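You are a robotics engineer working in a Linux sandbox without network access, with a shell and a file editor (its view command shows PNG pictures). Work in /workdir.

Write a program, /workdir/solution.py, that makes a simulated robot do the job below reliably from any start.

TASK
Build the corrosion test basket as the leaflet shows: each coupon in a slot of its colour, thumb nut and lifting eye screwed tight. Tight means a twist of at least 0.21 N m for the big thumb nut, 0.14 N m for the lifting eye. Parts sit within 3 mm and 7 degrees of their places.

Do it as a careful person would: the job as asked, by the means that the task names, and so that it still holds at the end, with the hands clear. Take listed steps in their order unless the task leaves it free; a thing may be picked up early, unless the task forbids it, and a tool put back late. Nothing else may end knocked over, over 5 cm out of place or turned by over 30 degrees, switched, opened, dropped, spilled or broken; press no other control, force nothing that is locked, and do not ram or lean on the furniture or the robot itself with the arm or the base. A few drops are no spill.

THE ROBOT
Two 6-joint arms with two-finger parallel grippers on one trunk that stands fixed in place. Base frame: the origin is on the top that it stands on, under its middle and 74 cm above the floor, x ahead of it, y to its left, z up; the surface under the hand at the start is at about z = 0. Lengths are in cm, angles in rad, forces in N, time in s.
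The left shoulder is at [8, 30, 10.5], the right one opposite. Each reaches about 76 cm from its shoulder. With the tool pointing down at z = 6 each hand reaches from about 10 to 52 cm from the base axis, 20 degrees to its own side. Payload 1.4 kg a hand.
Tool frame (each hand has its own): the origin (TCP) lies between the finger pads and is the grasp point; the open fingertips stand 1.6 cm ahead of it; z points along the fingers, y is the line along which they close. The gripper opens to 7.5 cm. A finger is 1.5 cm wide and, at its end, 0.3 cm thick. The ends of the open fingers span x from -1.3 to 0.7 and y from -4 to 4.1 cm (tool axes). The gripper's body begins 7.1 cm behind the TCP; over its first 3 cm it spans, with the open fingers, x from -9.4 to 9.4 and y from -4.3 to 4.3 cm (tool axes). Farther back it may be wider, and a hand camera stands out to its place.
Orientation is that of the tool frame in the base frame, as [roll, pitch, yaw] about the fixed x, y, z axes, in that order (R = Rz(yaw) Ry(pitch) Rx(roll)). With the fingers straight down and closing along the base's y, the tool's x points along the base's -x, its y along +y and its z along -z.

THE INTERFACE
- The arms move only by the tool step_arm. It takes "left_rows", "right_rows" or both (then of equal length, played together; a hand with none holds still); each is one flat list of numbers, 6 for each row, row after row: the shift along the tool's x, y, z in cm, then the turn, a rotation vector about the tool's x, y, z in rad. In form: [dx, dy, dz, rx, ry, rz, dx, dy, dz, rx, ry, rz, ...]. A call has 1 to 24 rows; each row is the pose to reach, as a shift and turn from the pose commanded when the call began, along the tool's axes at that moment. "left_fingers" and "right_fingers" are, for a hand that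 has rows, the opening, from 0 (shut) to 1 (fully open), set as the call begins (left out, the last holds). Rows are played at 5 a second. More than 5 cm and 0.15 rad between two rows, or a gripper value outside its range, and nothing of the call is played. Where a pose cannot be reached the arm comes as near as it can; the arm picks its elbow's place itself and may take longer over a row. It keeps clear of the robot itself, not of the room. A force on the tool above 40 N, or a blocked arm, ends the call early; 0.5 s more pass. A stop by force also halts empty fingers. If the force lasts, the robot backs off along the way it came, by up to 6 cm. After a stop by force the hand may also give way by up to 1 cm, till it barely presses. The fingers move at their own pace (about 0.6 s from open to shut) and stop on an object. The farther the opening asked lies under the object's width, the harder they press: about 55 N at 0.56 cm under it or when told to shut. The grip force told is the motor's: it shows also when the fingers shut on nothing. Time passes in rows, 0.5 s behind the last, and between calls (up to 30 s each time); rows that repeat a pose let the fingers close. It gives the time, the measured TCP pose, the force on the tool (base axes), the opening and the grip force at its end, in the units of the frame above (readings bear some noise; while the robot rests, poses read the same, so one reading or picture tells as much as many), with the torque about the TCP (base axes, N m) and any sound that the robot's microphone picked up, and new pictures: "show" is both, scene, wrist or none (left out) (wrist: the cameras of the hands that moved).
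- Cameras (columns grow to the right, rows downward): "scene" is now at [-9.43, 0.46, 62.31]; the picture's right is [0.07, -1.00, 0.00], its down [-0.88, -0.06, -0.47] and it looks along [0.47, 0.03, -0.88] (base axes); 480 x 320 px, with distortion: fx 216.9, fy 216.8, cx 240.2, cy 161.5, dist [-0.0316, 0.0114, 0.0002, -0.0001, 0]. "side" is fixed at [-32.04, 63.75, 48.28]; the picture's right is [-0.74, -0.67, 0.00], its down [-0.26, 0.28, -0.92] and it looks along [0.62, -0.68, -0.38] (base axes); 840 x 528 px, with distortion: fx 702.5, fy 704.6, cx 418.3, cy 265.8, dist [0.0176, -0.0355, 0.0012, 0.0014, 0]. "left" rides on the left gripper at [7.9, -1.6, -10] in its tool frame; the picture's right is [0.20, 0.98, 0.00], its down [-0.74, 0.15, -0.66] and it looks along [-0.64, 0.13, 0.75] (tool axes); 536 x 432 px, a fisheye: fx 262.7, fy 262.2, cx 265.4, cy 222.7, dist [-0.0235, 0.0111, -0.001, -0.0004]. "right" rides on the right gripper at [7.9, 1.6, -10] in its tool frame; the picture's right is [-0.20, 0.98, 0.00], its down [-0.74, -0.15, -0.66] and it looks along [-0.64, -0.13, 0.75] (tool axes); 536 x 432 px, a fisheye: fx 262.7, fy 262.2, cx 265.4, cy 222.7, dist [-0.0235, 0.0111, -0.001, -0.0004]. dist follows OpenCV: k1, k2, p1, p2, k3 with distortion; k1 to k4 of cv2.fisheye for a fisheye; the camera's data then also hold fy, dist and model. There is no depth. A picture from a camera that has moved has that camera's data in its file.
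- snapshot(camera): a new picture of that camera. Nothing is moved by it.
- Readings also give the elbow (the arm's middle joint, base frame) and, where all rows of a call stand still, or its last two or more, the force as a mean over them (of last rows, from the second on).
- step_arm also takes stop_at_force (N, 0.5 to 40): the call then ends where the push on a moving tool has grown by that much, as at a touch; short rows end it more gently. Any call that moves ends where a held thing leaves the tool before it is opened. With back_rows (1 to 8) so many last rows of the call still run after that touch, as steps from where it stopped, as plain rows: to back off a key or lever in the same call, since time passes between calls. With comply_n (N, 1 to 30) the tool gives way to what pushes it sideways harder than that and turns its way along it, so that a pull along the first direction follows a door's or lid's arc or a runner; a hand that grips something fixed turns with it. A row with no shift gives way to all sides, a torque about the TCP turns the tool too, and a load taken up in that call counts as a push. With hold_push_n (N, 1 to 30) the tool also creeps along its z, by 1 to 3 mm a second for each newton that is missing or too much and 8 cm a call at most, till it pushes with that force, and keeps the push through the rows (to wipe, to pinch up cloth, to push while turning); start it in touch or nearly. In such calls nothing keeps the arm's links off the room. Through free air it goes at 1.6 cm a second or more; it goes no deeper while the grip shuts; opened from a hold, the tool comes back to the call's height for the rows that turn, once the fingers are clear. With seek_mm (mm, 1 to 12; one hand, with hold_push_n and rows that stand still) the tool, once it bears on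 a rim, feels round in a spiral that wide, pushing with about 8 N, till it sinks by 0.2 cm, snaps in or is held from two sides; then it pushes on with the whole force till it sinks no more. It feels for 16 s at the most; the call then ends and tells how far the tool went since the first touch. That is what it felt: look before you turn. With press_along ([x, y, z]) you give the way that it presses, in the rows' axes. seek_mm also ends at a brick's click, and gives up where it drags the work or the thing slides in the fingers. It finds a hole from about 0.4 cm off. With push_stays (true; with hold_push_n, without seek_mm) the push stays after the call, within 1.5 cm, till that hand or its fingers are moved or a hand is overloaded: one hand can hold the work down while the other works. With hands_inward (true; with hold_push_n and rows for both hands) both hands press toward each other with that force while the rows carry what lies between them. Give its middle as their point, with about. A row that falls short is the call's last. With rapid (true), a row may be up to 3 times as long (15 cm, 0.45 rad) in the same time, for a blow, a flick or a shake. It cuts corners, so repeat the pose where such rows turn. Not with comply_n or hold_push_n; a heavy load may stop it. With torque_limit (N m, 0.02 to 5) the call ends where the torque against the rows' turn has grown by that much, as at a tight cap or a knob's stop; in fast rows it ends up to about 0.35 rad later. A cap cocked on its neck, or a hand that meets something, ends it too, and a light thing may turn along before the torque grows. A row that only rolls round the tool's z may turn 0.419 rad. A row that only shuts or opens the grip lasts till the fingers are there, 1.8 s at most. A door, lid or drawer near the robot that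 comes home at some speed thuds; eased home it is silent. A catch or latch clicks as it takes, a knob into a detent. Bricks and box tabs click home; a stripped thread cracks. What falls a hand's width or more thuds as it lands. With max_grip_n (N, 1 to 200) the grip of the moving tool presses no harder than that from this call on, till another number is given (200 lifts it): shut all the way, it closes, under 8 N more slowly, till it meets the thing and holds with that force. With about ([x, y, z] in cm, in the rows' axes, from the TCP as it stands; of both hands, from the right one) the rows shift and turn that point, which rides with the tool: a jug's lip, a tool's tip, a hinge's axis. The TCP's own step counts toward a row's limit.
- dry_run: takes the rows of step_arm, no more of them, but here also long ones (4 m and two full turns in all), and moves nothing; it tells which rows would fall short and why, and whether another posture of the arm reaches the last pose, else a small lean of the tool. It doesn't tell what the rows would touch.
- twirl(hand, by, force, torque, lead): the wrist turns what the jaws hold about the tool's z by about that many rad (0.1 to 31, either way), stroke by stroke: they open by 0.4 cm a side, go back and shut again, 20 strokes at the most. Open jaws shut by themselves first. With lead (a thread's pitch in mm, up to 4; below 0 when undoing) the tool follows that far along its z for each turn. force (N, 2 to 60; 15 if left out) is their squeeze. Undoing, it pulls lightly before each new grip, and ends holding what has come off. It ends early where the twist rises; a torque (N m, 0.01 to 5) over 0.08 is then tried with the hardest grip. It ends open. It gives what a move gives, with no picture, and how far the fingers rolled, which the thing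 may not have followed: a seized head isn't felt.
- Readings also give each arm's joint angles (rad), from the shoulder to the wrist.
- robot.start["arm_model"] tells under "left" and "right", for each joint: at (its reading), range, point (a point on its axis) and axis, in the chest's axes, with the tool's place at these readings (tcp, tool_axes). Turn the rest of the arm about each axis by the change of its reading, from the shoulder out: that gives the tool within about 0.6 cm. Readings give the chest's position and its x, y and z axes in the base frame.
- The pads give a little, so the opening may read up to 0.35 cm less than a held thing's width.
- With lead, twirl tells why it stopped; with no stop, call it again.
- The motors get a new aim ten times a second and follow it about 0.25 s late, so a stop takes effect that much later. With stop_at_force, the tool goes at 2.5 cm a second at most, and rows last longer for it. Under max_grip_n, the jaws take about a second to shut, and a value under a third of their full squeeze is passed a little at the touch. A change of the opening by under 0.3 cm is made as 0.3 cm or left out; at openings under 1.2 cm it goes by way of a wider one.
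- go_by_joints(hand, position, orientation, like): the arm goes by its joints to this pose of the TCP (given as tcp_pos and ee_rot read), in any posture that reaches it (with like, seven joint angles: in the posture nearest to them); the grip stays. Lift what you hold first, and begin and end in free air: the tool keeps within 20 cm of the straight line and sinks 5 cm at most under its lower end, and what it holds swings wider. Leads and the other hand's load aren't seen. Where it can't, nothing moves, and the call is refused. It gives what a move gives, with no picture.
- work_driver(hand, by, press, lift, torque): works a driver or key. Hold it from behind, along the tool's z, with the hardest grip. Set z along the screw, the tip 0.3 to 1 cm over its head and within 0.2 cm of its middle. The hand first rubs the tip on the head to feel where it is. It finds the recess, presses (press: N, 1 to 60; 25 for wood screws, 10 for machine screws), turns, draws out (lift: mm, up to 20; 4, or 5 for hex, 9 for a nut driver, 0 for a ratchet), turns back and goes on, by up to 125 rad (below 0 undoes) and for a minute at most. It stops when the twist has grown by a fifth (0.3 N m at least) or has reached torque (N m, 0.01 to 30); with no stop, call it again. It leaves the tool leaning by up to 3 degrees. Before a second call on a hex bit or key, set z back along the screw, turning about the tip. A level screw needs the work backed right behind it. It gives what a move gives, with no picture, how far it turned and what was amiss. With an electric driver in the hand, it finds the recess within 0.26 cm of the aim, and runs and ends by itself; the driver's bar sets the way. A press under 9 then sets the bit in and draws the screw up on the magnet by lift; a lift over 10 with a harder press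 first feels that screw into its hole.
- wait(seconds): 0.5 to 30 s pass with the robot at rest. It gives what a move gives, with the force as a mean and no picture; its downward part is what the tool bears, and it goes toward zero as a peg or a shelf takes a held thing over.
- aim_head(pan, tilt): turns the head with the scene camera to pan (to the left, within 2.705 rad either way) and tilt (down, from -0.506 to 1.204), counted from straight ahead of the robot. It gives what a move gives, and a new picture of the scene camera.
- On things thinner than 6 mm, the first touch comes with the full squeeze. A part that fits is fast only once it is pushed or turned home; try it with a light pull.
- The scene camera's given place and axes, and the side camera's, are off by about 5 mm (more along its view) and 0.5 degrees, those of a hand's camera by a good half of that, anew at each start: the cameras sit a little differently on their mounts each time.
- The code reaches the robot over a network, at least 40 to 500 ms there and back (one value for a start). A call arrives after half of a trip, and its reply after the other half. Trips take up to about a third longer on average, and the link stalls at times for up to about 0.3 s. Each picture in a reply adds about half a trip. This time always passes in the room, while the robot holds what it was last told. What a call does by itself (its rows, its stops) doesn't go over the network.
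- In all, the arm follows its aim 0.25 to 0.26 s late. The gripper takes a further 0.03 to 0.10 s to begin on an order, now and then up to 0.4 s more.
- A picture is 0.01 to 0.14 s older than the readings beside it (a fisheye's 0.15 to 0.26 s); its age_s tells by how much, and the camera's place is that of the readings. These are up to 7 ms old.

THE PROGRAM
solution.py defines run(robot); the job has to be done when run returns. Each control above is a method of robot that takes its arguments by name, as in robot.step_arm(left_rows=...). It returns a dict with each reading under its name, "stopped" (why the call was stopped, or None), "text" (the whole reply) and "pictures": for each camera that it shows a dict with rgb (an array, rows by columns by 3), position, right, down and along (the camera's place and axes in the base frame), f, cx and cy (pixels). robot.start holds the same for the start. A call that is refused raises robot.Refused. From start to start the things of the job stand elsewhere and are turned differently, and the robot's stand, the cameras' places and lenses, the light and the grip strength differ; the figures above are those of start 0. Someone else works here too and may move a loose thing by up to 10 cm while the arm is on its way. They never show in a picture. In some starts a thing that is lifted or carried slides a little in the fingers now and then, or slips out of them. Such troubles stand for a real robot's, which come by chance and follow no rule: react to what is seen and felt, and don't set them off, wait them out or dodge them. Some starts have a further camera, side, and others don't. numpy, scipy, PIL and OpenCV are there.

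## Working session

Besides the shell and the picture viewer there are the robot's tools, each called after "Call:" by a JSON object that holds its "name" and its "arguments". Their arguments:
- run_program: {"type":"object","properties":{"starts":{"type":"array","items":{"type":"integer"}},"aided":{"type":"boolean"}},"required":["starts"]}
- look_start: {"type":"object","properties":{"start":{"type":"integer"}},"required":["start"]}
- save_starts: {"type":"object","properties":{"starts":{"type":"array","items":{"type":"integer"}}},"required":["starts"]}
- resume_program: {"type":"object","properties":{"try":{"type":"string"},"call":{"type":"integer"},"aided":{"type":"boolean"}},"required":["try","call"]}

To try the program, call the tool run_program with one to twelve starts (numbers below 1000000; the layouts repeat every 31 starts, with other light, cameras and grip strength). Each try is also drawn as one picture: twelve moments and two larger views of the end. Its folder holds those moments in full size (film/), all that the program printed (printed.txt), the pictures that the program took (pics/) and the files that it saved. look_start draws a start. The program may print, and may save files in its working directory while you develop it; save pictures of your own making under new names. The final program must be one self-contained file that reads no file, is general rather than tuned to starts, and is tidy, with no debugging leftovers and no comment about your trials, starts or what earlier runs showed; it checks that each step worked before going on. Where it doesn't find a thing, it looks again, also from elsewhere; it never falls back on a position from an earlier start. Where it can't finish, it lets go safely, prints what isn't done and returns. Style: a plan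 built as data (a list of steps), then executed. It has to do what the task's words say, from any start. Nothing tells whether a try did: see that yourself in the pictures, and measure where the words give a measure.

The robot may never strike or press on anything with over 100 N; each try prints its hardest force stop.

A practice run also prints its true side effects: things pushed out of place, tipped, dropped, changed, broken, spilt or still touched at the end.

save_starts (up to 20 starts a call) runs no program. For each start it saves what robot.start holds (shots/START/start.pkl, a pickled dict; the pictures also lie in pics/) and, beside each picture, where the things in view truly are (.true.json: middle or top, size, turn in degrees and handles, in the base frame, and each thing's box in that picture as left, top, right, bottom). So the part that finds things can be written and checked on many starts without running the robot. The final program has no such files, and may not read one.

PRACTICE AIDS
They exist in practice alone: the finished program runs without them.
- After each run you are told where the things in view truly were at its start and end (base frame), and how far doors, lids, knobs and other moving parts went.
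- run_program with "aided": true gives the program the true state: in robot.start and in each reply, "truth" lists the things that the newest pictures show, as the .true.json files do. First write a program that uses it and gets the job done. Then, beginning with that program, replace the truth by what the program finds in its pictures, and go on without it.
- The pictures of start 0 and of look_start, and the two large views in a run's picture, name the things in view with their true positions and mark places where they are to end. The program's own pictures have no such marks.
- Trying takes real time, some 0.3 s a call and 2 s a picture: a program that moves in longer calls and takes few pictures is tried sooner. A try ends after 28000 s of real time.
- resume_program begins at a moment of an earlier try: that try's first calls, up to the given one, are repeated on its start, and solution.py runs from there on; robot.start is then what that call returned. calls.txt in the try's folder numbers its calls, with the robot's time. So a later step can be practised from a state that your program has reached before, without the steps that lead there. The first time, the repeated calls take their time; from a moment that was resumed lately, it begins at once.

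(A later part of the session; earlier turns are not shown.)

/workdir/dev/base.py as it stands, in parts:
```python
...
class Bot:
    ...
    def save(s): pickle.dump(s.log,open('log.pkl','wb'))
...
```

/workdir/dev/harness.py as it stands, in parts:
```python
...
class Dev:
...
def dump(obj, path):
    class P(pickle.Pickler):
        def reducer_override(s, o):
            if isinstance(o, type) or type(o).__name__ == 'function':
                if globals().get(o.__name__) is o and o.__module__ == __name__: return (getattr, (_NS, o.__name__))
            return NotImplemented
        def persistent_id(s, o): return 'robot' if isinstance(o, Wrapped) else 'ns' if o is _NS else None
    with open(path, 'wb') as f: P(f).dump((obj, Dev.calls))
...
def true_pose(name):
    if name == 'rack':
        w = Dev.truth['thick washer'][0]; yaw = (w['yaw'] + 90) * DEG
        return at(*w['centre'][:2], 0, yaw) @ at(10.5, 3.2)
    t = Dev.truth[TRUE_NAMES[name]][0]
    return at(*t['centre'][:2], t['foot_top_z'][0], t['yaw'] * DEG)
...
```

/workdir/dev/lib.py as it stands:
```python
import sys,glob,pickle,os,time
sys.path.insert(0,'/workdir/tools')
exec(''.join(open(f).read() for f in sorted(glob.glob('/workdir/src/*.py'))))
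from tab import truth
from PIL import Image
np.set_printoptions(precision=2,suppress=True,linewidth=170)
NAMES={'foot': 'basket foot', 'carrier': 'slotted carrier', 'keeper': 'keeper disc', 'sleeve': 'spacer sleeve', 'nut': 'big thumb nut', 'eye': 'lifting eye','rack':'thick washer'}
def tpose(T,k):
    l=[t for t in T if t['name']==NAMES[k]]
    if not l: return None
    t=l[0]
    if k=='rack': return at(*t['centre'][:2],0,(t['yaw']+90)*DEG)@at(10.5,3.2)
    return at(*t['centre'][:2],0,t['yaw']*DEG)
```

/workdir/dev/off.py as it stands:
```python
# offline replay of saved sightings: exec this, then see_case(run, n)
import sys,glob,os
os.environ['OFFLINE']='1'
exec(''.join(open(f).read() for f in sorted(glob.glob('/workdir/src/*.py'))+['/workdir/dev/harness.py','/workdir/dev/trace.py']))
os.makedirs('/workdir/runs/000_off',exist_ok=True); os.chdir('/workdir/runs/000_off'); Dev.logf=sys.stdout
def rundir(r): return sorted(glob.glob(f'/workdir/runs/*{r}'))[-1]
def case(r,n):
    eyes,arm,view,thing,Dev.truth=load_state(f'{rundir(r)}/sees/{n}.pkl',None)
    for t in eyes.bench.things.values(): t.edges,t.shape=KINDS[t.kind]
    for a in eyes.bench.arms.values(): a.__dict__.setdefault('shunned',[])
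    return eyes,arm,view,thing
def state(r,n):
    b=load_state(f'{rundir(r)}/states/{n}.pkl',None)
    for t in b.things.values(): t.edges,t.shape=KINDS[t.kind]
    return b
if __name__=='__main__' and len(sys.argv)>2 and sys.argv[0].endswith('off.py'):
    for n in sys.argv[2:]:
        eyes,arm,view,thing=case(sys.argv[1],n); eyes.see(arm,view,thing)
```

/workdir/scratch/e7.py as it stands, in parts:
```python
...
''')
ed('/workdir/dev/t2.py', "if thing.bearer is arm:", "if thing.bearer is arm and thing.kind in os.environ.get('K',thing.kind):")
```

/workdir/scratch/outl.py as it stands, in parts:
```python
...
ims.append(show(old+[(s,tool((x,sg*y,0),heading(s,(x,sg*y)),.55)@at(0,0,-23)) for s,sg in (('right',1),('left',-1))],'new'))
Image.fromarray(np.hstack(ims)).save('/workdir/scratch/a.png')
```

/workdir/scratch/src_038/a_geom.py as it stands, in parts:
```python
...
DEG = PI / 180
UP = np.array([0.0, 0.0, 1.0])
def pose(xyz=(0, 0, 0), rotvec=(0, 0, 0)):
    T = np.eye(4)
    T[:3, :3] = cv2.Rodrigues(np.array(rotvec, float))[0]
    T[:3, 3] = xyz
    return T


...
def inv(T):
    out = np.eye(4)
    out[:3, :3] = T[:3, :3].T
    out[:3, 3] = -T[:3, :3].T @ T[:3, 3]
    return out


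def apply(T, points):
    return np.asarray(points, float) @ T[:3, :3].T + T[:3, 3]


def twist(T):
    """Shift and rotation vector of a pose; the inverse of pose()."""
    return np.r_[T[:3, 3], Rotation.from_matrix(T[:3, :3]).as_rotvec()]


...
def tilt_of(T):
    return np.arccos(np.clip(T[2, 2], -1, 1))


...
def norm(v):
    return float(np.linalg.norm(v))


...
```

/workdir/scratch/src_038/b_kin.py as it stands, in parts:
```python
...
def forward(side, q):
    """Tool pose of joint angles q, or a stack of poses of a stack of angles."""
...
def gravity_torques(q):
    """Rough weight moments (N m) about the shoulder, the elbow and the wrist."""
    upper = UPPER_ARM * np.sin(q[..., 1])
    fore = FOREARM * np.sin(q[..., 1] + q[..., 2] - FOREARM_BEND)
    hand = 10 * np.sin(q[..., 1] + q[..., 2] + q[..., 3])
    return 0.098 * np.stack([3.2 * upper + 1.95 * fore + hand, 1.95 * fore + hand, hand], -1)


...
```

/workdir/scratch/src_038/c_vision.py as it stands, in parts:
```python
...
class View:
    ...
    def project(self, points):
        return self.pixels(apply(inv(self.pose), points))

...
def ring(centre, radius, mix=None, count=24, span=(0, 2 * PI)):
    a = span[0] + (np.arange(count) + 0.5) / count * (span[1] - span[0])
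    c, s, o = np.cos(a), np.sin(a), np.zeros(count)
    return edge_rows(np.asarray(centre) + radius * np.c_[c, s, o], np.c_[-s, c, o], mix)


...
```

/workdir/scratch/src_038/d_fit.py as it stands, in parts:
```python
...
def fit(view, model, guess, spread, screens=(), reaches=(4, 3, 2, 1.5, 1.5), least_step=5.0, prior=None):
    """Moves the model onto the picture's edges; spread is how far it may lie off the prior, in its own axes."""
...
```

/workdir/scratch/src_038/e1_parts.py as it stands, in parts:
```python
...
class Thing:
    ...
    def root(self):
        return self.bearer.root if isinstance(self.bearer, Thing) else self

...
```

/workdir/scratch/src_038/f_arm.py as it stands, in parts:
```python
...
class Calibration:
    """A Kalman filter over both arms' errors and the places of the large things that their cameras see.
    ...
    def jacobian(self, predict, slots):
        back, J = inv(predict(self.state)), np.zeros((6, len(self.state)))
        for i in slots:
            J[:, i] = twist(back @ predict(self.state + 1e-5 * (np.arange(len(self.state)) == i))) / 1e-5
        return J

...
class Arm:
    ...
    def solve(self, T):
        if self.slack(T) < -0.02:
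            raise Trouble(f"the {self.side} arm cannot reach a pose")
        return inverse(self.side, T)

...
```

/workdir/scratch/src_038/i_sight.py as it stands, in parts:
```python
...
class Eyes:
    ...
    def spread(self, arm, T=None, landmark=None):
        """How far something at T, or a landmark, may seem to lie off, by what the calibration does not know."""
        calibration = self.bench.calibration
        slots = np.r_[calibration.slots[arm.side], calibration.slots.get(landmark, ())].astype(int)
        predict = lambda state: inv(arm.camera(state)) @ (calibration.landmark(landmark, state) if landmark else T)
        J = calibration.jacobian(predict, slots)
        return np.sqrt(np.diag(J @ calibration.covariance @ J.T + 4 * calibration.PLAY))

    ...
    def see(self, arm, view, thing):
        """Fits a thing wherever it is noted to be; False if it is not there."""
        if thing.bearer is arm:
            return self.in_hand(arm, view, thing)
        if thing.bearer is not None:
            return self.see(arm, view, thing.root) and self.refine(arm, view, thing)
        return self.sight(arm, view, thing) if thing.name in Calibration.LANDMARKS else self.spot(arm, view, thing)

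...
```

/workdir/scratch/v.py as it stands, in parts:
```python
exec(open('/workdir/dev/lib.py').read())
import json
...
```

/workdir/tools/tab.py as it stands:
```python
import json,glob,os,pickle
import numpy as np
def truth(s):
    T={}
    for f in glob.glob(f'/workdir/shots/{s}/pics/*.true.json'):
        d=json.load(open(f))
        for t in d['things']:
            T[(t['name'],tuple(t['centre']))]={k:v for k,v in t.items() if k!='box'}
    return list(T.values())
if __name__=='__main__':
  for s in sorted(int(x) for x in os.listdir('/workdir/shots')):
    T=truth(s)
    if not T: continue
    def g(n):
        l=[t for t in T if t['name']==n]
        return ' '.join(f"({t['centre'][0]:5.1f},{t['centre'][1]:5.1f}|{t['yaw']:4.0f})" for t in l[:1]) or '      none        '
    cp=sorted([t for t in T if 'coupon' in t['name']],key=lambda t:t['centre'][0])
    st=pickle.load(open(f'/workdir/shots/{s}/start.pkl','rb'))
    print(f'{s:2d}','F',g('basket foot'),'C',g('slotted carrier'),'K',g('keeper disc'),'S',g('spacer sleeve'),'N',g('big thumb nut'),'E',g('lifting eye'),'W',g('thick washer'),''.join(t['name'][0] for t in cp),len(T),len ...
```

```bash
cd /workdir && sed -n 44,83p src/b_kin.py; cat > dev/t2.py <<'EOF'
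# collects free fits of foot and rack (camera-relative), with joint readings, for batch tests of the error model
exec(open('/workdir/dev/off.py').read().split("if __name__")[0])
import pickle
Dev.logf=open(os.devnull,'w')
def free_fit(eyes,arm,view,thing):
    family=eyes.bench.family(thing)
    shown=[m for m in family if thing.name=='rack' or m.kind in Calibration.LANDMARKS]
    model,screens=eyes.model(thing.pose,shown,family),eyes.screens(arm,family)
    T=thing.pose; way=view.pose[:3,3]-T[:3,3]; axis=np.cross(UP,way); axis/=norm(axis)
    out=[]
    for a in (0,-1.2,1.2,-2.4,2.4) if thing.name=='foot' else (0,):
        G=T.copy(); G[:3,:3]=pose(rotvec=axis*a*DEG)[:3,:3]@T[:3,:3]
        out.append(fit(view,model,G,[.5,.5,.5,.03,.03,.05],screens,(3,2,1.5,1.5)))
    return max(out,key=lambda f:f.count)
for r in sys.argv[1:]:
  for d in sorted(glob.glob(f'/workdir/runs/{r}')):
    run=d.split('/')[-1]; res=[]
    for f in sorted(int(os.path.basename(p)[:-4]) for p in glob.glob(d+'/sees/*.pkl')):
        eyes,arm,view,thing=case(run,f); thing=thing.root
        if thing.name not in('foot','rack') or thing.held: continue
        if any(m.kind in('nut','eye') for m in eyes.bench.family(thing)): break
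        if not eyes.see(arm,view,thing): continue
        b=free_fit(eyes,arm,view,thing)
        if thing.name=='foot': t=true_pose('foot')
        else:
            t=None
        res.append(dict(n=f,side=arm.side,read=arm.read,mount=arm.mount,load=arm.load,name=thing.name,seen=inv(view.pose)@b.pose,info=b.information,est=b.pose,true=t,aim=arm.aim,state=eyes.bench.calibration.state.copy()))
    pickle.dump(res,open(f'/workdir/scratch/cal_{run}.pkl','wb')); print(run,len(res),flush=True)
EOF
(python3 dev/t2.py '038_start15[0-3]' '038_start139' '038_start147' & python3 dev/t2.py '038_start15[4-7]' '038_start14[89]'; wait) 2>&1 | tail -14
```

```text
def heading(side, place):
    """The direction from a shoulder to a place."""
    return np.arctan2(place[1] - SHOULDERS[side][1], place[0] - SHOULDERS[side][0])


def gravity_torques(q):
    """Rough weight moments (N m) about the shoulder, the elbow and the wrist."""
    upper = UPPER_ARM * np.sin(q[..., 1])
    fore = FOREARM * np.sin(q[..., 1] + q[..., 2] - FOREARM_BEND)
    hand = 10 * np.sin(q[..., 1] + q[..., 2] + q[..., 3])
    return 0.098 * np.stack([3.2 * upper + 1.95 * fore + hand, 1.95 * fore + hand, hand], -1)


# One finger, with y counted from its pad: the outline that its camera sees, its convex pieces, and balls that fill it.
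FINGER_OUTLINE = np.array([[0.647, 2.097, -4.467], [0.648, 0.753, -1.238], [0.654, 0.271, 1.449],
                           [0.616, 0.02, 1.51], [-0.588, -0.033, 1.341], [-4.179, 0.164, -2.624]])
FINGER_KNEE = [(0.68, 0.05, -1.3), (0.68, 0.78, -1.3), (-3.1, 0.05, -1.3), (-3.1, 0.6, -1.3)]
FINGER_PIECES = [FINGER_KNEE + [(0.68, 0, 1.55), (-0.5, 0, 1.55), (0.68, 0.28, 1.55), (-0.5, 0.28, 1.55)],
                 FINGER_KNEE + [(0.9, 0.3, -7.2), (0.8, 2.9, -6), (0.9, 2.8, -7.2), (-9, 0.3, -6), (-9, 1.5, -6)]]
FINGER_BALLS = np.array(
    [(0.5, 0.14, 1.42, 0.18), (-0.3, 0.14, 1.42, 0.18), (0.4, 0.22, 0.7, 0.26), (-0.9, 0.22, 0.7, 0.24)]
    + [(x, 0.28, -0.1, 0.3) for x in (0.4, -0.6, -1.6)] + [(x, 0.38, -1.2, 0.4) for x in (0.3, -0.6, -1.6, -2.6)]
    + [(x, 0.6, -2.3, 0.6) for x in (0.1, -1.1, -2.3, -3.4)] + [(x, 0.9, -3.7, 0.85) for x in (-0.1, -1.7, -3.3, -4.8)]
    + [(x, 1.35, -5.6, 1.3) for x in (-0.5, -2.5, -4.5)] + [(x, 0.9, -5.5, 0.9) for x in (-6.4, -8, -9.6)])
# The rail, the motors, the camera's stalk and the camera of the right hand.
BODY_BALLS = np.array(
    [(x, y, -8.3, 1.25) for x in (-0.4, -2.6, -5.4, -8.2) for y in (-3.8, -1.9, 0, 1.9, 3.8)]
    + [(-4.4, 0, z, 3.3) for z in (-11.5, -14.5, -17.5)] + [(-4.4, 0, -22, 4.5)]
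    + [(x, 0.6 + 0.12 * x, -12.4 + 0.12 * x, 0.7) for x in (-0.5, 1, 2.5, 4, 5.5)] + [(8.6, 1.75, -10.9, 1.9)])


def finger_balls(gap):
    finger = FINGER_BALLS + [0, gap / 2, 0, 0]
    return np.r_[finger, finger * [1, -1, 1, 1]]


def hand_balls(side, gap):
    return np.r_[finger_balls(gap), BODY_BALLS * [1, 1 if side == "right" else -1, 1, 1]]


038_start150 44
038_start154 46
038_start155 46
038_start151 58
038_start156 45
038_start152 43
038_start157 44
038_start153 48
038_start148 48
038_start139 44
038_start149 43
038_start147 46
```

```bash
cd /workdir && cat > dev/t3.py <<'EOF'
exec(open('/workdir/dev/lib.py').read())
from scipy.optimize import least_squares
def jac_z(side,q,point):
    Ts=forward(side,q+1e-4*np.eye(7,6)); z=np.array([apply(T,point)[2] for T in Ts]); return (z[:6]-z[6])/1e-4/100
def feats(r):
    q=r['read']; g=gravity_torques(q)
    hand=jac_z(r['side'],q,np.array([-4.4,0,-11.]))*9.8
    load=jac_z(r['side'],q,np.array([0,0,1.]))*r['load']
    return g,hand,load
def errors(r,x,mode):
    g,hand,load=r['f']; e=x[:6].copy(); e[1:4]+=x[6:9]*g
    if 'load' in mode: e[1:4]+=-x[6:9]*load[1:4]
    if 'w5' in mode: e[4]+=-x[15]*(hand[4]+load[4]); e[5]+=-x[16]*(hand[5]+load[5])
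    if 'bl' in mode: e[3:6]+=-x[17:20]*np.tanh((hand+load)[3:6]/0.05)
    if 'lag' in mode: e+=x[20:26]*np.clip((r['aim']-r['read'])/0.005,-1,1)
    if 'gain' in mode: e+=x[26:32]*(r['read']-[0,.4,1.3,1.2,0,0])
    if 'sin' in mode: e+=x[32:38]*np.sin(r['read'])+x[38:44]*np.cos(r['read'])
    return e
S=np.r_[Calibration.ARM_SPREAD,[1*DEG]*2,[.5*DEG]*3,[.3*DEG]*6,[.015]*6,[.015]*12]; M=np.r_[Calibration.ARM_MEAN,np.zeros(29)]
def resid(r,x,mode):
    cam=forward(r['side'],r['read']+errors(r,x,mode))@r['mount']@pose(x[9:12],x[12:15])
    T=cam@r['seen']; return np.array([T[2,3],T[0,2]/DEG,T[1,2]/DEG]),T
data=[]
for f in sorted(glob.glob('/workdir/scratch/cal_*.pkl')):
    R=pickle.load(open(f,'rb'))
    for r in R: r['f']=feats(r)
    for side in('left','right'):
        rs=[r for r in R if r['side']==side]
        if len(rs)>12: data.append((f[-12:-4],side,rs))
for mode in (sys.argv[1:] or ['']):
    out=[];xs=[]
    for name,side,rs in data:
        fun=lambda y: np.r_[np.concatenate([resid(r,M+S*y,mode)[0]/[.08,.25,.25] for r in rs]),y]
        sol=least_squares(fun,np.zeros(len(S)),loss='soft_l1',max_nfev=12)
        res=np.array([resid(r,M+S*sol.x,mode)[0] for r in rs]); out.append((sol.cost,np.sqrt((res**2).mean(0)),np.abs(res).max(0))); xs.append(M+S*sol.x)
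        if mode=='' : print(name,side,len(rs),out[-1][1],out[-1][2],[(r['n'],r['name'][0],r['load']) for r,e in zip(rs,res) if norm(e[1:])>1])
    print(repr(mode),'cost',round(sum(o[0] for o in out)),'rms',np.mean([o[1] for o in out],0),'extra mean',(np.mean(xs,0)/DEG)[15:32],flush=True)
EOF
(python3 dev/t3.py '' load load,w5 > scratch/o1.txt & python3 dev/t3.py load,bl load,lag load,gain load,sin > scratch/o2.txt; wait); cat scratch/o1.txt scratch/o2.txt
```

```text
start139 left 18 [0.1  0.51 0.45] [0.24 1.48 0.9 ] [(54, 'f', 0.0), (62, 'f', 0.0)]
start139 right 26 [0.17 0.34 0.4 ] [0.41 0.97 1.09] [(152, 'r', 0.0), (191, 'f', 0.4)]
start147 left 26 [0.12 0.94 0.83] [0.4  2.72 2.48] [(19, 'f', 0.0), (35, 'f', 3.3), (50, 'f', 0.0), (57, 'f', 0.0), (147, 'f', 0.4), (148, 'f', 0.0)]
start147 right 20 [0.1  0.2  0.22] [0.27 0.42 0.54] []
start148 left 24 [0.12 0.47 1.  ] [0.33 1.84 4.41] [(20, 'f', 0.0), (194, 'f', 0.4), (201, 'f', 0.4)]
start148 right 24 [0.1  0.39 0.26] [0.2  0.98 0.49] []
start149 left 15 [0.13 0.33 0.45] [0.27 0.9  1.24] [(36, 'f', 3.3)]
start149 right 28 [0.19 0.39 0.52] [0.45 1.52 1.66] [(48, 'f', 0.0), (113, 'f', 0.3)]
start150 left 32 [0.1  0.8  0.54] [0.42 3.09 2.31] [(37, 'f', 3.3), (38, 'f', 0.0), (49, 'f', 0.0), (56, 'f', 0.0), (57, 'f', 0.0)]
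start151 left 43 [0.15 0.49 0.91] [0.4  2.03 2.68] [(28, 'f', 0.0), (38, 'f', 3.3), (45, 'f', 3.3), (52, 'f', 3.3), (59, 'f', 3.3), (94, 'f', 3.3), (101, 'f', 3.3), (108, 'f', 3.3), (133, 'f', 0.0), (134, 'f', 0.0)]
start151 right 15 [0.15 0.31 0.31] [0.26 0.61 0.92] []
start152 left 18 [0.17 0.18 0.43] [0.46 0.44 1.09] [(44, 'f', 3.3)]
start152 right 25 [0.27 0.32 0.4 ] [0.61 0.8  0.79] [(148, 'f', 0.4)]
start153 left 35 [0.11 0.78 0.2 ] [0.34 3.13 0.47] [(50, 'f', 0.0), (57, 'f', 0.0)]
start153 right 13 [0.11 0.81 0.28] [0.23 2.68 0.68] [(135, 'f', 0.0)]
start154 left 29 [0.15 0.36 0.27] [0.68 1.15 0.54] [(36, 'f', 3.3)]
start154 right 17 [0.18 0.35 0.6 ] [0.33 1.02 1.59] [(146, 'r', 0.0), (153, 'f', 0.4)]
start155 left 15 [0.14 0.43 0.47] [0.31 1.06 0.84] [(47, 'f', 0.0)]
start155 right 31 [0.14 0.2  0.33] [0.32 0.4  1.13] [(166, 'f', 0.0)]
start156 left 30 [0.08 0.25 0.23] [0.26 0.58 0.54] []
start156 right 15 [0.28 0.4  0.49] [0.7  0.9  1.51] [(137, 'r', 0.0), (154, 'f', 0.4)]
start157 left 15 [0.25 1.02 0.76] [0.64 3.5  2.21] [(22, 'f', 0.0), (49, 'f', 0.0), (50, 'f', 0.0)]
start157 right 29 [0.17 0.23 0.4 ] [0.38 0.59 0.98] [(153, 'r', 0.0)]
'' cost 1347 rms [0.15 0.46 0.47] extra mean [0. 0. 0. 0. 0. 0. 0. 0. 0. 0. 0. 0. 0. 0. 0. 0. 0.]
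'load' cost 1352 rms [0.15 0.46 0.47] extra mean [0. 0. 0. 0. 0. 0. 0. 0. 0. 0. 0. 0. 0. 0. 0. 0. 0.]
'load,w5' cost 1335 rms [0.15 0.44 0.47] extra mean [-0.08 -0.    0.    0.    0.    0.    0.    0.    0.    0.    0.    0.    0.    0.    0.    0.    0.  ]
'load,bl' cost 1332 rms [0.15 0.44 0.46] extra mean [ 0.   -0.   -0.02  0.   -0.    0.    0.    0.    0.    0.    0.    0.    0.    0.    0.    0.    0.  ]
'load,lag' cost 1232 rms [0.14 0.43 0.44] extra mean [-0.    0.   -0.   -0.    0.   -0.   -0.06 -0.07  0.02 -0.03 -0.03  0.    0.    0.    0.    0.    0.  ]
'load,gain' cost 1265 rms [0.14 0.43 0.44] extra mean [-0.    0.    0.    0.   -0.    0.   -0.   -0.    0.    0.    0.    0.02 -0.25 -0.07  0.17  0.06  0.02]
'load,sin' cost 1230 rms [0.14 0.42 0.43] extra mean [-0. -0. -0. -0.  0. -0. -0.  0.  0.  0.  0.  0. -0.  0.  0. -0.  0.]
```

```bash
cd /workdir && cat > dev/t4.py <<'EOF'
exec(open('/workdir/dev/t2.py').read().split("for r in sys.argv")[0])
from PIL import Image
ims=[]
for a in sys.argv[1:]:
    run,n=a.split(':'); eyes,arm,view,thing=case(run,n); thing=thing.root
    eyes.see(arm,view,thing); T=thing.pose; b=free_fit(eyes,arm,view,thing)
    c=view.project(apply(T,[0,0,14.0])); k=8; h=25; x0,y0=int(c[0])-h,int(c[1])-h
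    pad=cv2.copyMakeBorder(view.rgb.astype(np.uint8),60,60,60,60,cv2.BORDER_CONSTANT)
    im=cv2.resize(pad[y0+60:y0+60+2*h,x0+60:x0+60+2*h],None,fx=k,fy=k,interpolation=cv2.INTER_CUBIC)
    for P,col in((T,(255,0,0)),(b.pose,(0,255,0))):
        for p in view.project(apply(P,ring((0,0,14.8),.34,None,24)[:,:3])): cv2.circle(im,tuple(((p-[x0,y0]+.5)*k).astype(int).tolist()),2,col,-1)
    cv2.putText(im,f'{a[-8:]} std {tilt_of(T)/DEG:.1f} free {tilt_of(b.pose)/DEG:.1f}',(5,20),0,.6,(255,255,0),2)
    ims.append(im)
while len(ims)%4: ims.append(ims[0]*0)
Image.fromarray(np.vstack([np.hstack(ims[i:i+4]) for i in range(0,len(ims),4)])).save('/workdir/scratch/a.png')
EOF
python3 dev/t4.py 038_start151:45 038_start151:28 038_start152:44 038_start153:50 038_start153:57 038_start154:36 038_start154:153 038_start147:19 038_start147:35 038_start150:37 038_start157:22 038_start157:49 038_start148:20 038_start148:194 038_start139:54 038_start151:133
```

```text
(no output)
```

View /workdir/scratch/a.png

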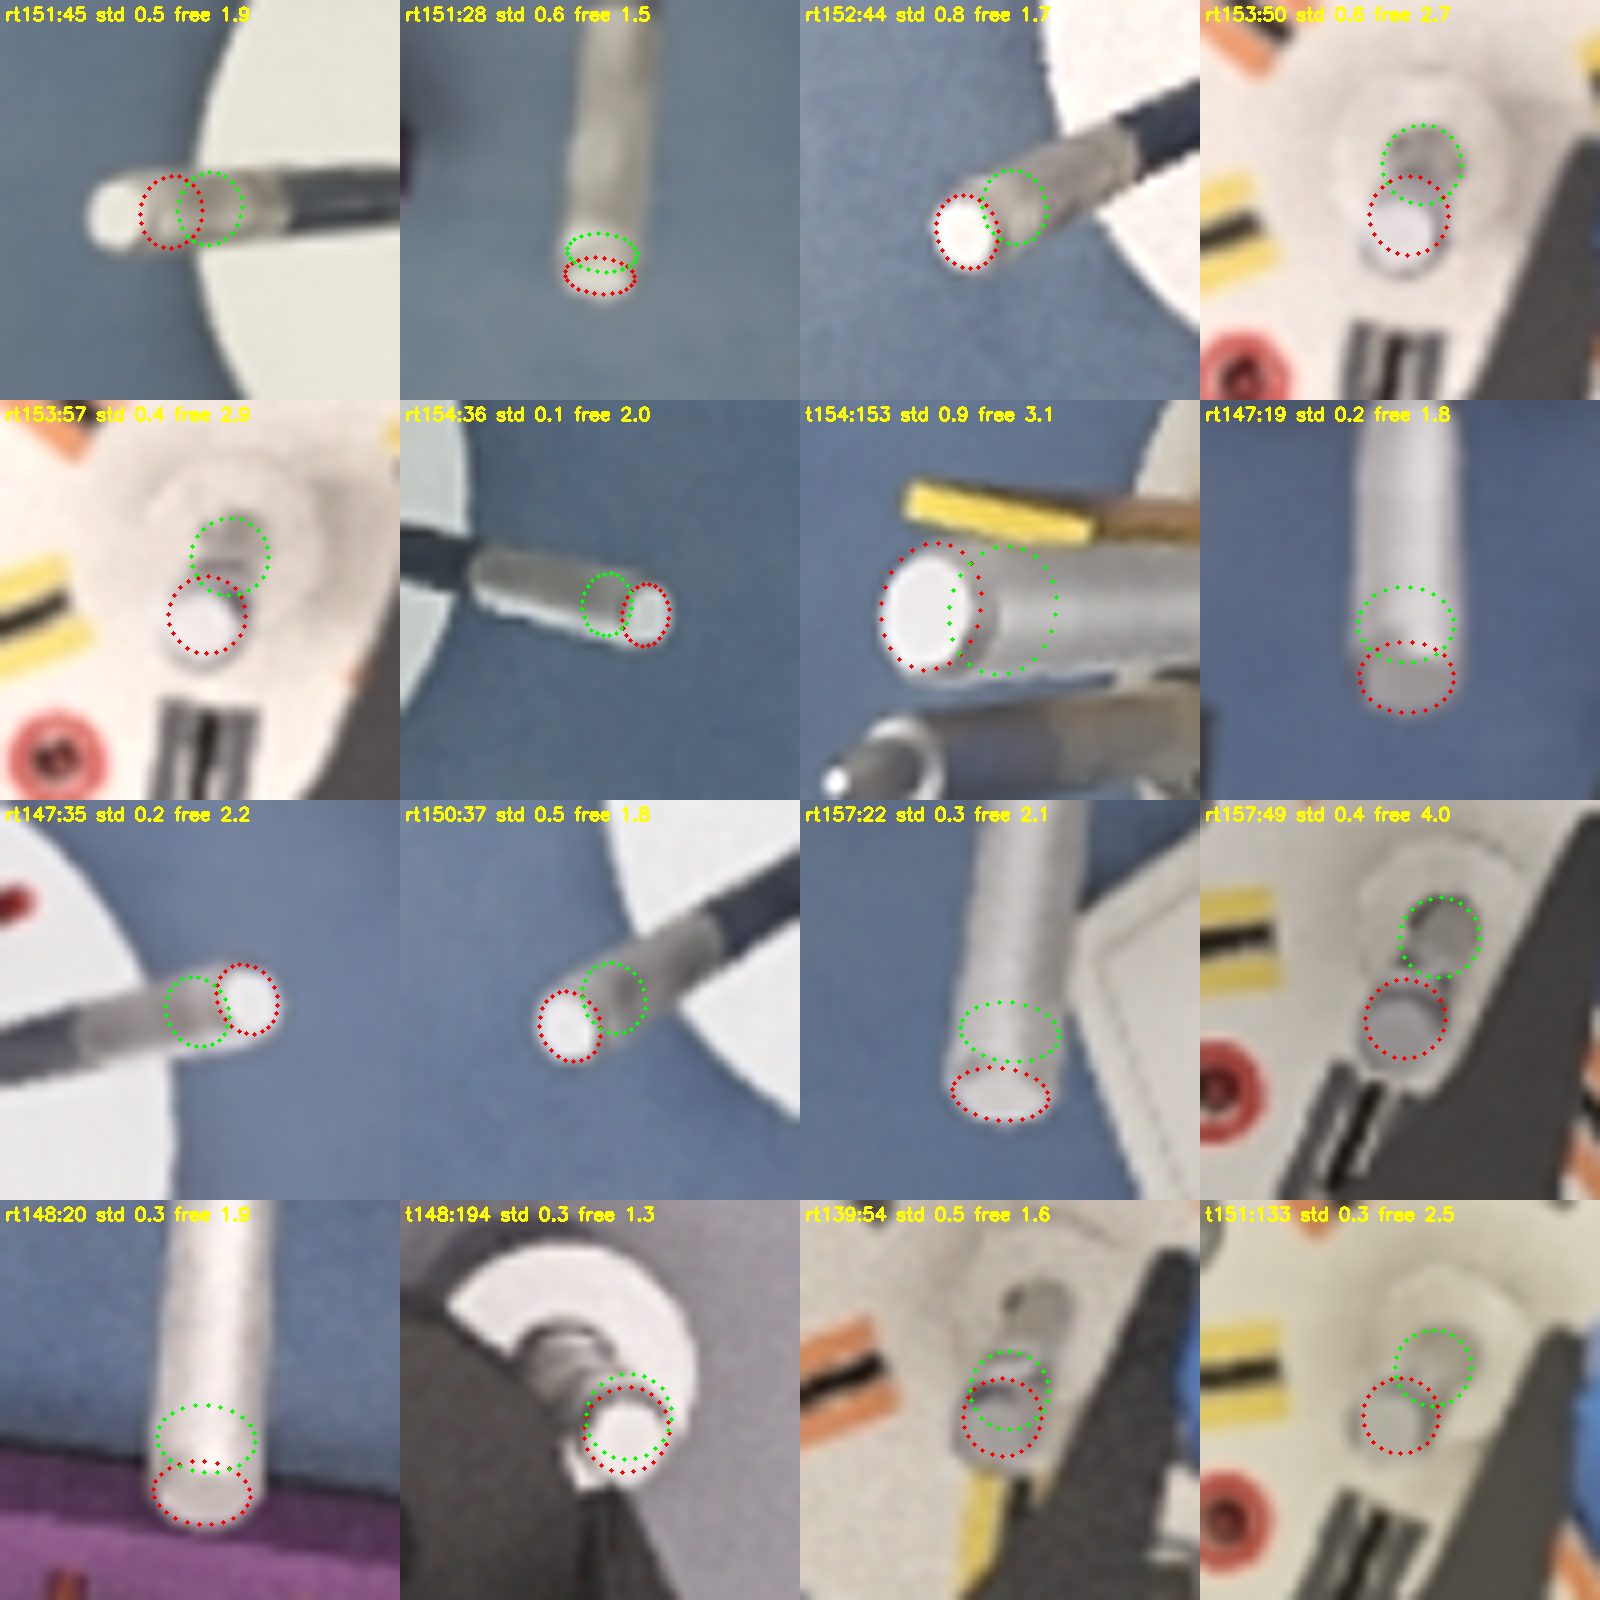

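```bash
cd /workdir && cat > dev/t5.py <<'EOF'
exec(open('/workdir/dev/off.py').read().split("if __name__")[0])
Dev.logf=open(os.devnull,'w'); run=sys.argv[1]; side=sys.argv[2]
_u=Calibration.update
def upd(self,predict,slots,seen,information,noise,gate=60.0):
    n=np.linalg.inv(information+1e-3*np.eye(6))+noise; J=self.jacobian(predict,slots); s=twist(inv(predict(self.state))@seen)
    m=s@np.linalg.solve(J@self.covariance@J.T+n,s); r=_u(self,predict,slots,seen,information,noise,gate); M.append((round(m),r)); return r
Calibration.update=upd
for f in sorted(int(os.path.basename(p)[:-4]) for p in glob.glob(rundir(run)+'/sees/*.pkl')):
    eyes,arm,view,thing=case(run,f); M=[]
    if arm.side!=side or thing.root.name not in Calibration.LANDMARKS or thing.held or f>int(sys.argv[3]): continue
    c=eyes.bench.calibration; sp=eyes.spread(arm,landmark=thing.root.name)
    eyes.see(arm,view,thing); x=c.state[c.slots[side]]
    print(f,thing.root.name,'q',arm.read.round(1),'off',(x[:9]/DEG).round(1),x[9:12],(x[12:]/DEG).round(1),'sp',(sp[3:5]/DEG).round(1),M)
EOF
python3 dev/t5.py 038_start151 left 330 | cut -c1-200 | awk 'NR<14 || NR%2==0'; head -12 runs/038_start151/log.txt | cut -c1-160
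```

```text
3 keeper q [ 0.  -0.   1.7  1.1 -0.  -0. ] off [ 0.3 -0.4 -0.3 -0.2 -1.5  0.6  0.1  0.1  0.7] [ 0.18  0.01 -0.29] [-0.   0.1  0.1] sp [1.5 2.8] [(2, True)]
5 carrier q [-0.1 -0.8  2.2  1.4  0.  -0. ] off [ 0.2 -1.   0.  -0.4 -1.4  0.7  0.1  0.1  0.7] [ 0.18  0.01 -0.29] [-0.1  0.1  0.1] sp [0.4 0.7] [(1, True)]
8 foot q [-0.8 -0.8  2.1  1.3  0.  -0. ] off [ 0.2 -0.7 -0.1 -1.  -0.7  2.   0.   0.1  1.8] [ 0.15  0.01 -0.3 ] [-0.1  0.2  0.2] sp [0.4 0.4] [(18, True)]
15 rack q [-1.2 -0.1  1.7  1.  -0.  -0.1] off [ 0.2 -1.  -0.1 -0.5  0.1  3.8  0.1  0.1  1.5] [ 0.14 -0.   -0.3 ] [-0.1  0.3  0.2] sp [0.4 0.4] [(89, False)]
16 rack q [-1.1  0.2  1.3  1.2  0.  -0.1] off [ 0.2 -1.  -0.1 -0.5  0.1  3.8  0.1  0.1  1.5] [ 0.14 -0.   -0.3 ] [-0.1  0.3  0.2] sp [0.4 0.4] [(72, False), (72, False)]
20 foot q [-0.7 -0.3  1.8  1.2 -0.1 -0.2] off [-0.7 -0.9 -0.1 -0.3  0.6  4.4  0.1  0.2  1.1] [ 0.16 -0.   -0.3 ] [-0.1  0.2  0.2] sp [0.4 0.4] [(19, True)]
28 foot q [-0.8 -0.3  1.8  1.3 -0.  -0.1] off [-0.8 -1.  -0.1 -0.2  0.6  4.5  0.1  0.2  0.7] [ 0.14 -0.   -0.3 ] [-0.1  0.2  0.2] sp [0.4 0.4] [(20, True)]
31 carrier q [-0.7 -0.2  2.4  1.2  0.4 -1. ] off [-0.7 -1.   1.  -0.2  0.5  4.4  0.1 -0.1  0.4] [ 0.15  0.02 -0.29] [0.  0.2 0.2] sp [0.4 0.4] [(19, True)]
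38 foot q [-1.3  0.3  1.4  1.5  0.4 -1.8] off [-0.7 -0.9  1.  -0.4  0.5  4.5  0.1 -0.   0.3] [ 0.14  0.05 -0.28] [0.1 0.2 0.2] sp [0.4 0.4] [(17, True)]
45 foot q [-1.3  0.3  1.3  1.5  0.4 -1.8] off [-0.7 -0.9  1.  -0.5  0.5  4.5  0.1 -0.   0.3] [ 0.14  0.07 -0.28] [0.2 0.2 0.2] sp [0.4 0.4] [(9, True)]
52 foot q [-1.3  0.3  1.3  1.5  0.4 -1.8] off [-0.7 -0.9  1.  -0.6  0.6  4.5  0.1 -0.   0.3] [ 0.14  0.08 -0.28] [0.3 0.2 0.2] sp [0.4 0.4] [(6, True)]
59 foot q [-1.3  0.3  1.3  1.5  0.4 -1.8] off [-0.7 -0.8  1.  -0.6  0.6  4.6  0.1 -0.   0.3] [ 0.14  0.09 -0.27] [0.3 0.2 0.2] sp [0.4 0.4] [(5, True)]
66 foot q [-1.3  0.3  1.3  1.5  0.4 -1.8] off [-0.7 -0.8  1.  -0.7  0.6  4.6  0.1 -0.   0.3] [ 0.14  0.1  -0.27] [0.3 0.2 0.2] sp [0.4 0.4] [(5, True)]
73 foot q [-1.3  0.3  1.3  1.5  0.4 -1.8] off [-0.7 -0.8  1.  -0.7  0.6  4.6  0.1 -0.   0.3] [ 0.14  0.1  -0.27] [0.4 0.2 0.3] sp [0.4 0.4] [(7, True)]
87 foot q [-1.3  0.3  1.3  1.5  0.4 -1.8] off [-0.7 -0.8  1.  -0.7  0.6  4.6  0.1 -0.   0.3] [ 0.14  0.11 -0.27] [0.4 0.2 0.3] sp [0.3 0.4] [(3, True)]
101 foot q [-1.3  0.3  1.3  1.5  0.4 -1.8] off [-0.7 -0.8  1.1 -0.8  0.6  4.6  0.1 -0.1  0.3] [ 0.14  0.11 -0.27] [0.4 0.2 0.3] sp [0.3 0.3] [(3, True)]
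115 foot q [-1.2  0.3  1.3  1.5  0.4 -2. ] off [-0.7 -0.8  1.1 -0.8  0.6  4.6  0.1 -0.1  0.3] [ 0.14  0.12 -0.27] [0.4 0.2 0.2] sp [0.3 0.3] [(18, True)]
126 foot q [-0.4 -0.2  1.9  1.4 -0.5  1.7] off [-0.9 -0.7  1.1 -0.6  0.8  4.9  0.  -0.   0. ] [ 0.13  0.11 -0.25] [0.3 0.3 0.3] sp [0.4 0.4] [(10, True)]
134 foot q [-0.3 -0.2  2.2  1.  -0.6  1.6] off [-0.9 -0.7  1.  -0.6  0.8  4.9  0.  -0.1 -0. ] [ 0.12  0.1  -0.24] [0.3 0.3 0.3] sp [0.4 0.4] [(4, True)]
143 foot q [-0.7 -0.6  2.3  0.8 -0.2 -0.3] off [-0.9 -0.6  0.3 -0.6  0.8  4.9  0.   0.1 -0. ] [ 0.13  0.1  -0.25] [0.3 0.2 0.3] sp [0.4 0.4] [(35, True)]
157 rack q [-1.2  0.6  1.2  1.3 -0.1 -0.7] off [-0.  -0.5 -0.1 -0.7  0.8  4.8  0.   0.2 -0. ] [ 0.14  0.11 -0.26] [0.3 0.2 0.3] sp [0.4 0.3] [(91, False), (90, False)]
165 foot q [-1.   0.1  1.7  1.2 -0.1 -1.1] off [-0.1 -0.5 -0.1 -0.7  0.8  4.8  0.   0.2 -0. ] [ 0.14  0.1  -0.26] [0.3 0.2 0.3] sp [0.3 0.3] [(29, True)]
174 foot q [-0.8  0.3  1.5  1.2 -0.  -0.3] off [-0.1 -0.8  0.1 -0.7  0.8  5.   0.1  0.2  0.1] [ 0.13  0.11 -0.27] [0.4 0.2 0.4] sp [0.3 0.3] [(9, True)]
177 rack q [-1.   0.6  1.   1.3 -0.2 -0.8] off [-0.1 -0.8  0.2 -0.7  0.8  5.   0.1  0.2  0.1] [ 0.13  0.11 -0.28] [0.4 0.2 0.4] sp [0.3 0.3] [(8, True)]
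185 foot q [-0.7  0.1  1.7  1.1  0.2  0.7] off [-0.1 -0.8  0.1 -0.7  0.8  5.   0.1  0.2  0.1] [ 0.13  0.1  -0.28] [0.4 0.2 0.4] sp [0.3 0.3] [(4, True)]
190 rack q [-0.8  0.5  1.3  1.  -0.5 -0.9] off [-0.1 -0.9  0.1 -0.7  0.8  4.9  0.1  0.2  0.1] [ 0.13  0.1  -0.26] [0.4 0.2 0.4] sp [0.3 0.4] [(3, True)]
198 foot q [-0.4 -0.   1.9  1.3 -0.6 -1.6] off [-0.  -0.9  0.  -0.7  0.8  4.9  0.1  0.2  0.2] [ 0.12  0.09 -0.25] [0.4 0.2 0.4] sp [0.3 0.3] [(8, True)]
245 foot q [-1.   0.   1.5  1.2  0.   0. ] off [ 0.  -0.9 -0.  -0.7  0.8  4.9  0.1  0.2  0.2] [ 0.12  0.1  -0.24] [0.4 0.2 0.4] sp [0.3 0.3] [(44, True)]
248 rack q [-1.4  0.5  1.4  1.1 -0.3 -1.2] off [ 0.  -0.9 -0.1 -0.7  0.8  4.9  0.1  0.2  0.2] [ 0.12  0.1  -0.24] [0.4 0.2 0.4] sp [0.3 0.3] [(82, False), (68, False)]
256 foot q [-0.8 -0.   1.8  1.2  0.2  0.6] off [-0.  -0.9 -0.1 -0.7  0.8  4.9  0.1  0.2  0.2] [ 0.12  0.09 -0.25] [0.3 0.2 0.4] sp [0.3 0.3] [(23, True)]
267 foot q [-0.7 -0.1  1.7  1.2 -0.2 -0.8] off [-0.1 -0.8 -0.1 -0.7  0.8  4.9  0.1  0.2  0.3] [ 0.13  0.08 -0.24] [0.3 0.2 0.4] sp [0.3 0.3] [(14, True)]
270 foot q [-0.7  0.2  1.4  1.5 -0.   0.3] off [-0.1 -0.8 -0.  -0.7  0.9  4.9  0.1  0.2  0.4] [ 0.13  0.07 -0.24] [0.3 0.2 0.4] sp [0.3 0.3] [(9, True)]
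288 foot q [-1.2 -0.7  2.7 -0.5  1.  -0.1] off [-0.1 -0.8 -0.2 -0.7  0.9  4.9  0.1  0.2  0.3] [ 0.13  0.07 -0.24] [0.3 0.2 0.4] sp [0.3 0.4] []
296 foot q [-0.8 -0.6  2.2  1.  -0.  -0.1] off [-0.1 -0.8 -0.2 -0.7  0.9  4.9  0.1  0.3  0.4] [ 0.13  0.08 -0.25] [0.3 0.2 0.4] sp [0.3 0.3] [(30, True)]
310 foot q [-1.4 -0.4  2.7 -0.8  1.2 -0.2] off [-0.1 -0.8 -0.2 -0.7  0.9  4.9  0.1  0.3  0.4] [ 0.13  0.08 -0.25] [0.3 0.2 0.4] sp [0.4 0.4] []
318 foot q [-0.8 -0.6  2.2  1.  -0.  -0.1] off [-0.1 -0.8 -0.3 -0.7  0.9  4.9  0.1  0.3  0.4] [ 0.13  0.08 -0.25] [0.3 0.2 0.4] sp [0.3 0.3] [(16, True)]
320 foot q [-0.8 -0.3  1.7  1.3 -0.  -0.1] off [-0.1 -0.9 -0.1 -0.7  0.9  4.9  0.1  0.2  0.5] [ 0.13  0.07 -0.25] [0.3 0.2 0.4] sp [0.3 0.3] [(22, True)]
323 foot q [-0.9  0.1  1.5  1.5 -0.1 -1.2] off [-0.1 -0.9 -0.  -0.7  0.9  4.9  0.1  0.2  0.5] [ 0.13  0.07 -0.24] [0.3 0.2 0.4] sp [0.3 0.3] [(8, True)]
[   0    0.0] STATE 0 0 calibrate cameras
[   1    0.0]   fit1 find_mount_ share 0.98 n 57 moved [-0.22 -0.17  0.24  0.27  0.03 -0.13]
[   2    2.5] =route [[ 1.5  -0.    1.35  1.3  -0.   -0.  ]] left to [ 8.27 61.97 24.86] lean 28
[   4    7.7]   fit2 find_mount_ share 0.98 n 57 moved [ 0.41 -0.31 -0.39  0.12  0.2   0.05]
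[   5   10.2] =route [[-1.5  -0.    1.35  1.3   0.    0.  ]] right to [  8.27 -61.97  24.86] lean 28
[   6   15.4] STATE 6 1 find parts
[   6   15.4] survey [rack,carrier,foot,keeper]
[   8   16.8] locate keeper
[   8   16.8] .look_at keeper [left,right]
[   8   16.8] ..=route [[ 1.5   0.04  1.21  1.39 -0.    0.  ],[ 0.   -0.01  1.57  1.24 -0.    0.  ],[ 0.   -0.04  1.75  1.08 -0.    0.  ]] left to [36.07 30.   
[  11   25.2]   fit3 sight_keeper share 1.00 n 66 moved [ 0.42  0.09 -0.56  1.69  1.08 -0.07]
[  11   25.2]   fit4 sight_keeper share 1.00 n 102 moved [ 0.01 -0.    0.01  0.   -0.09  0.65]
```

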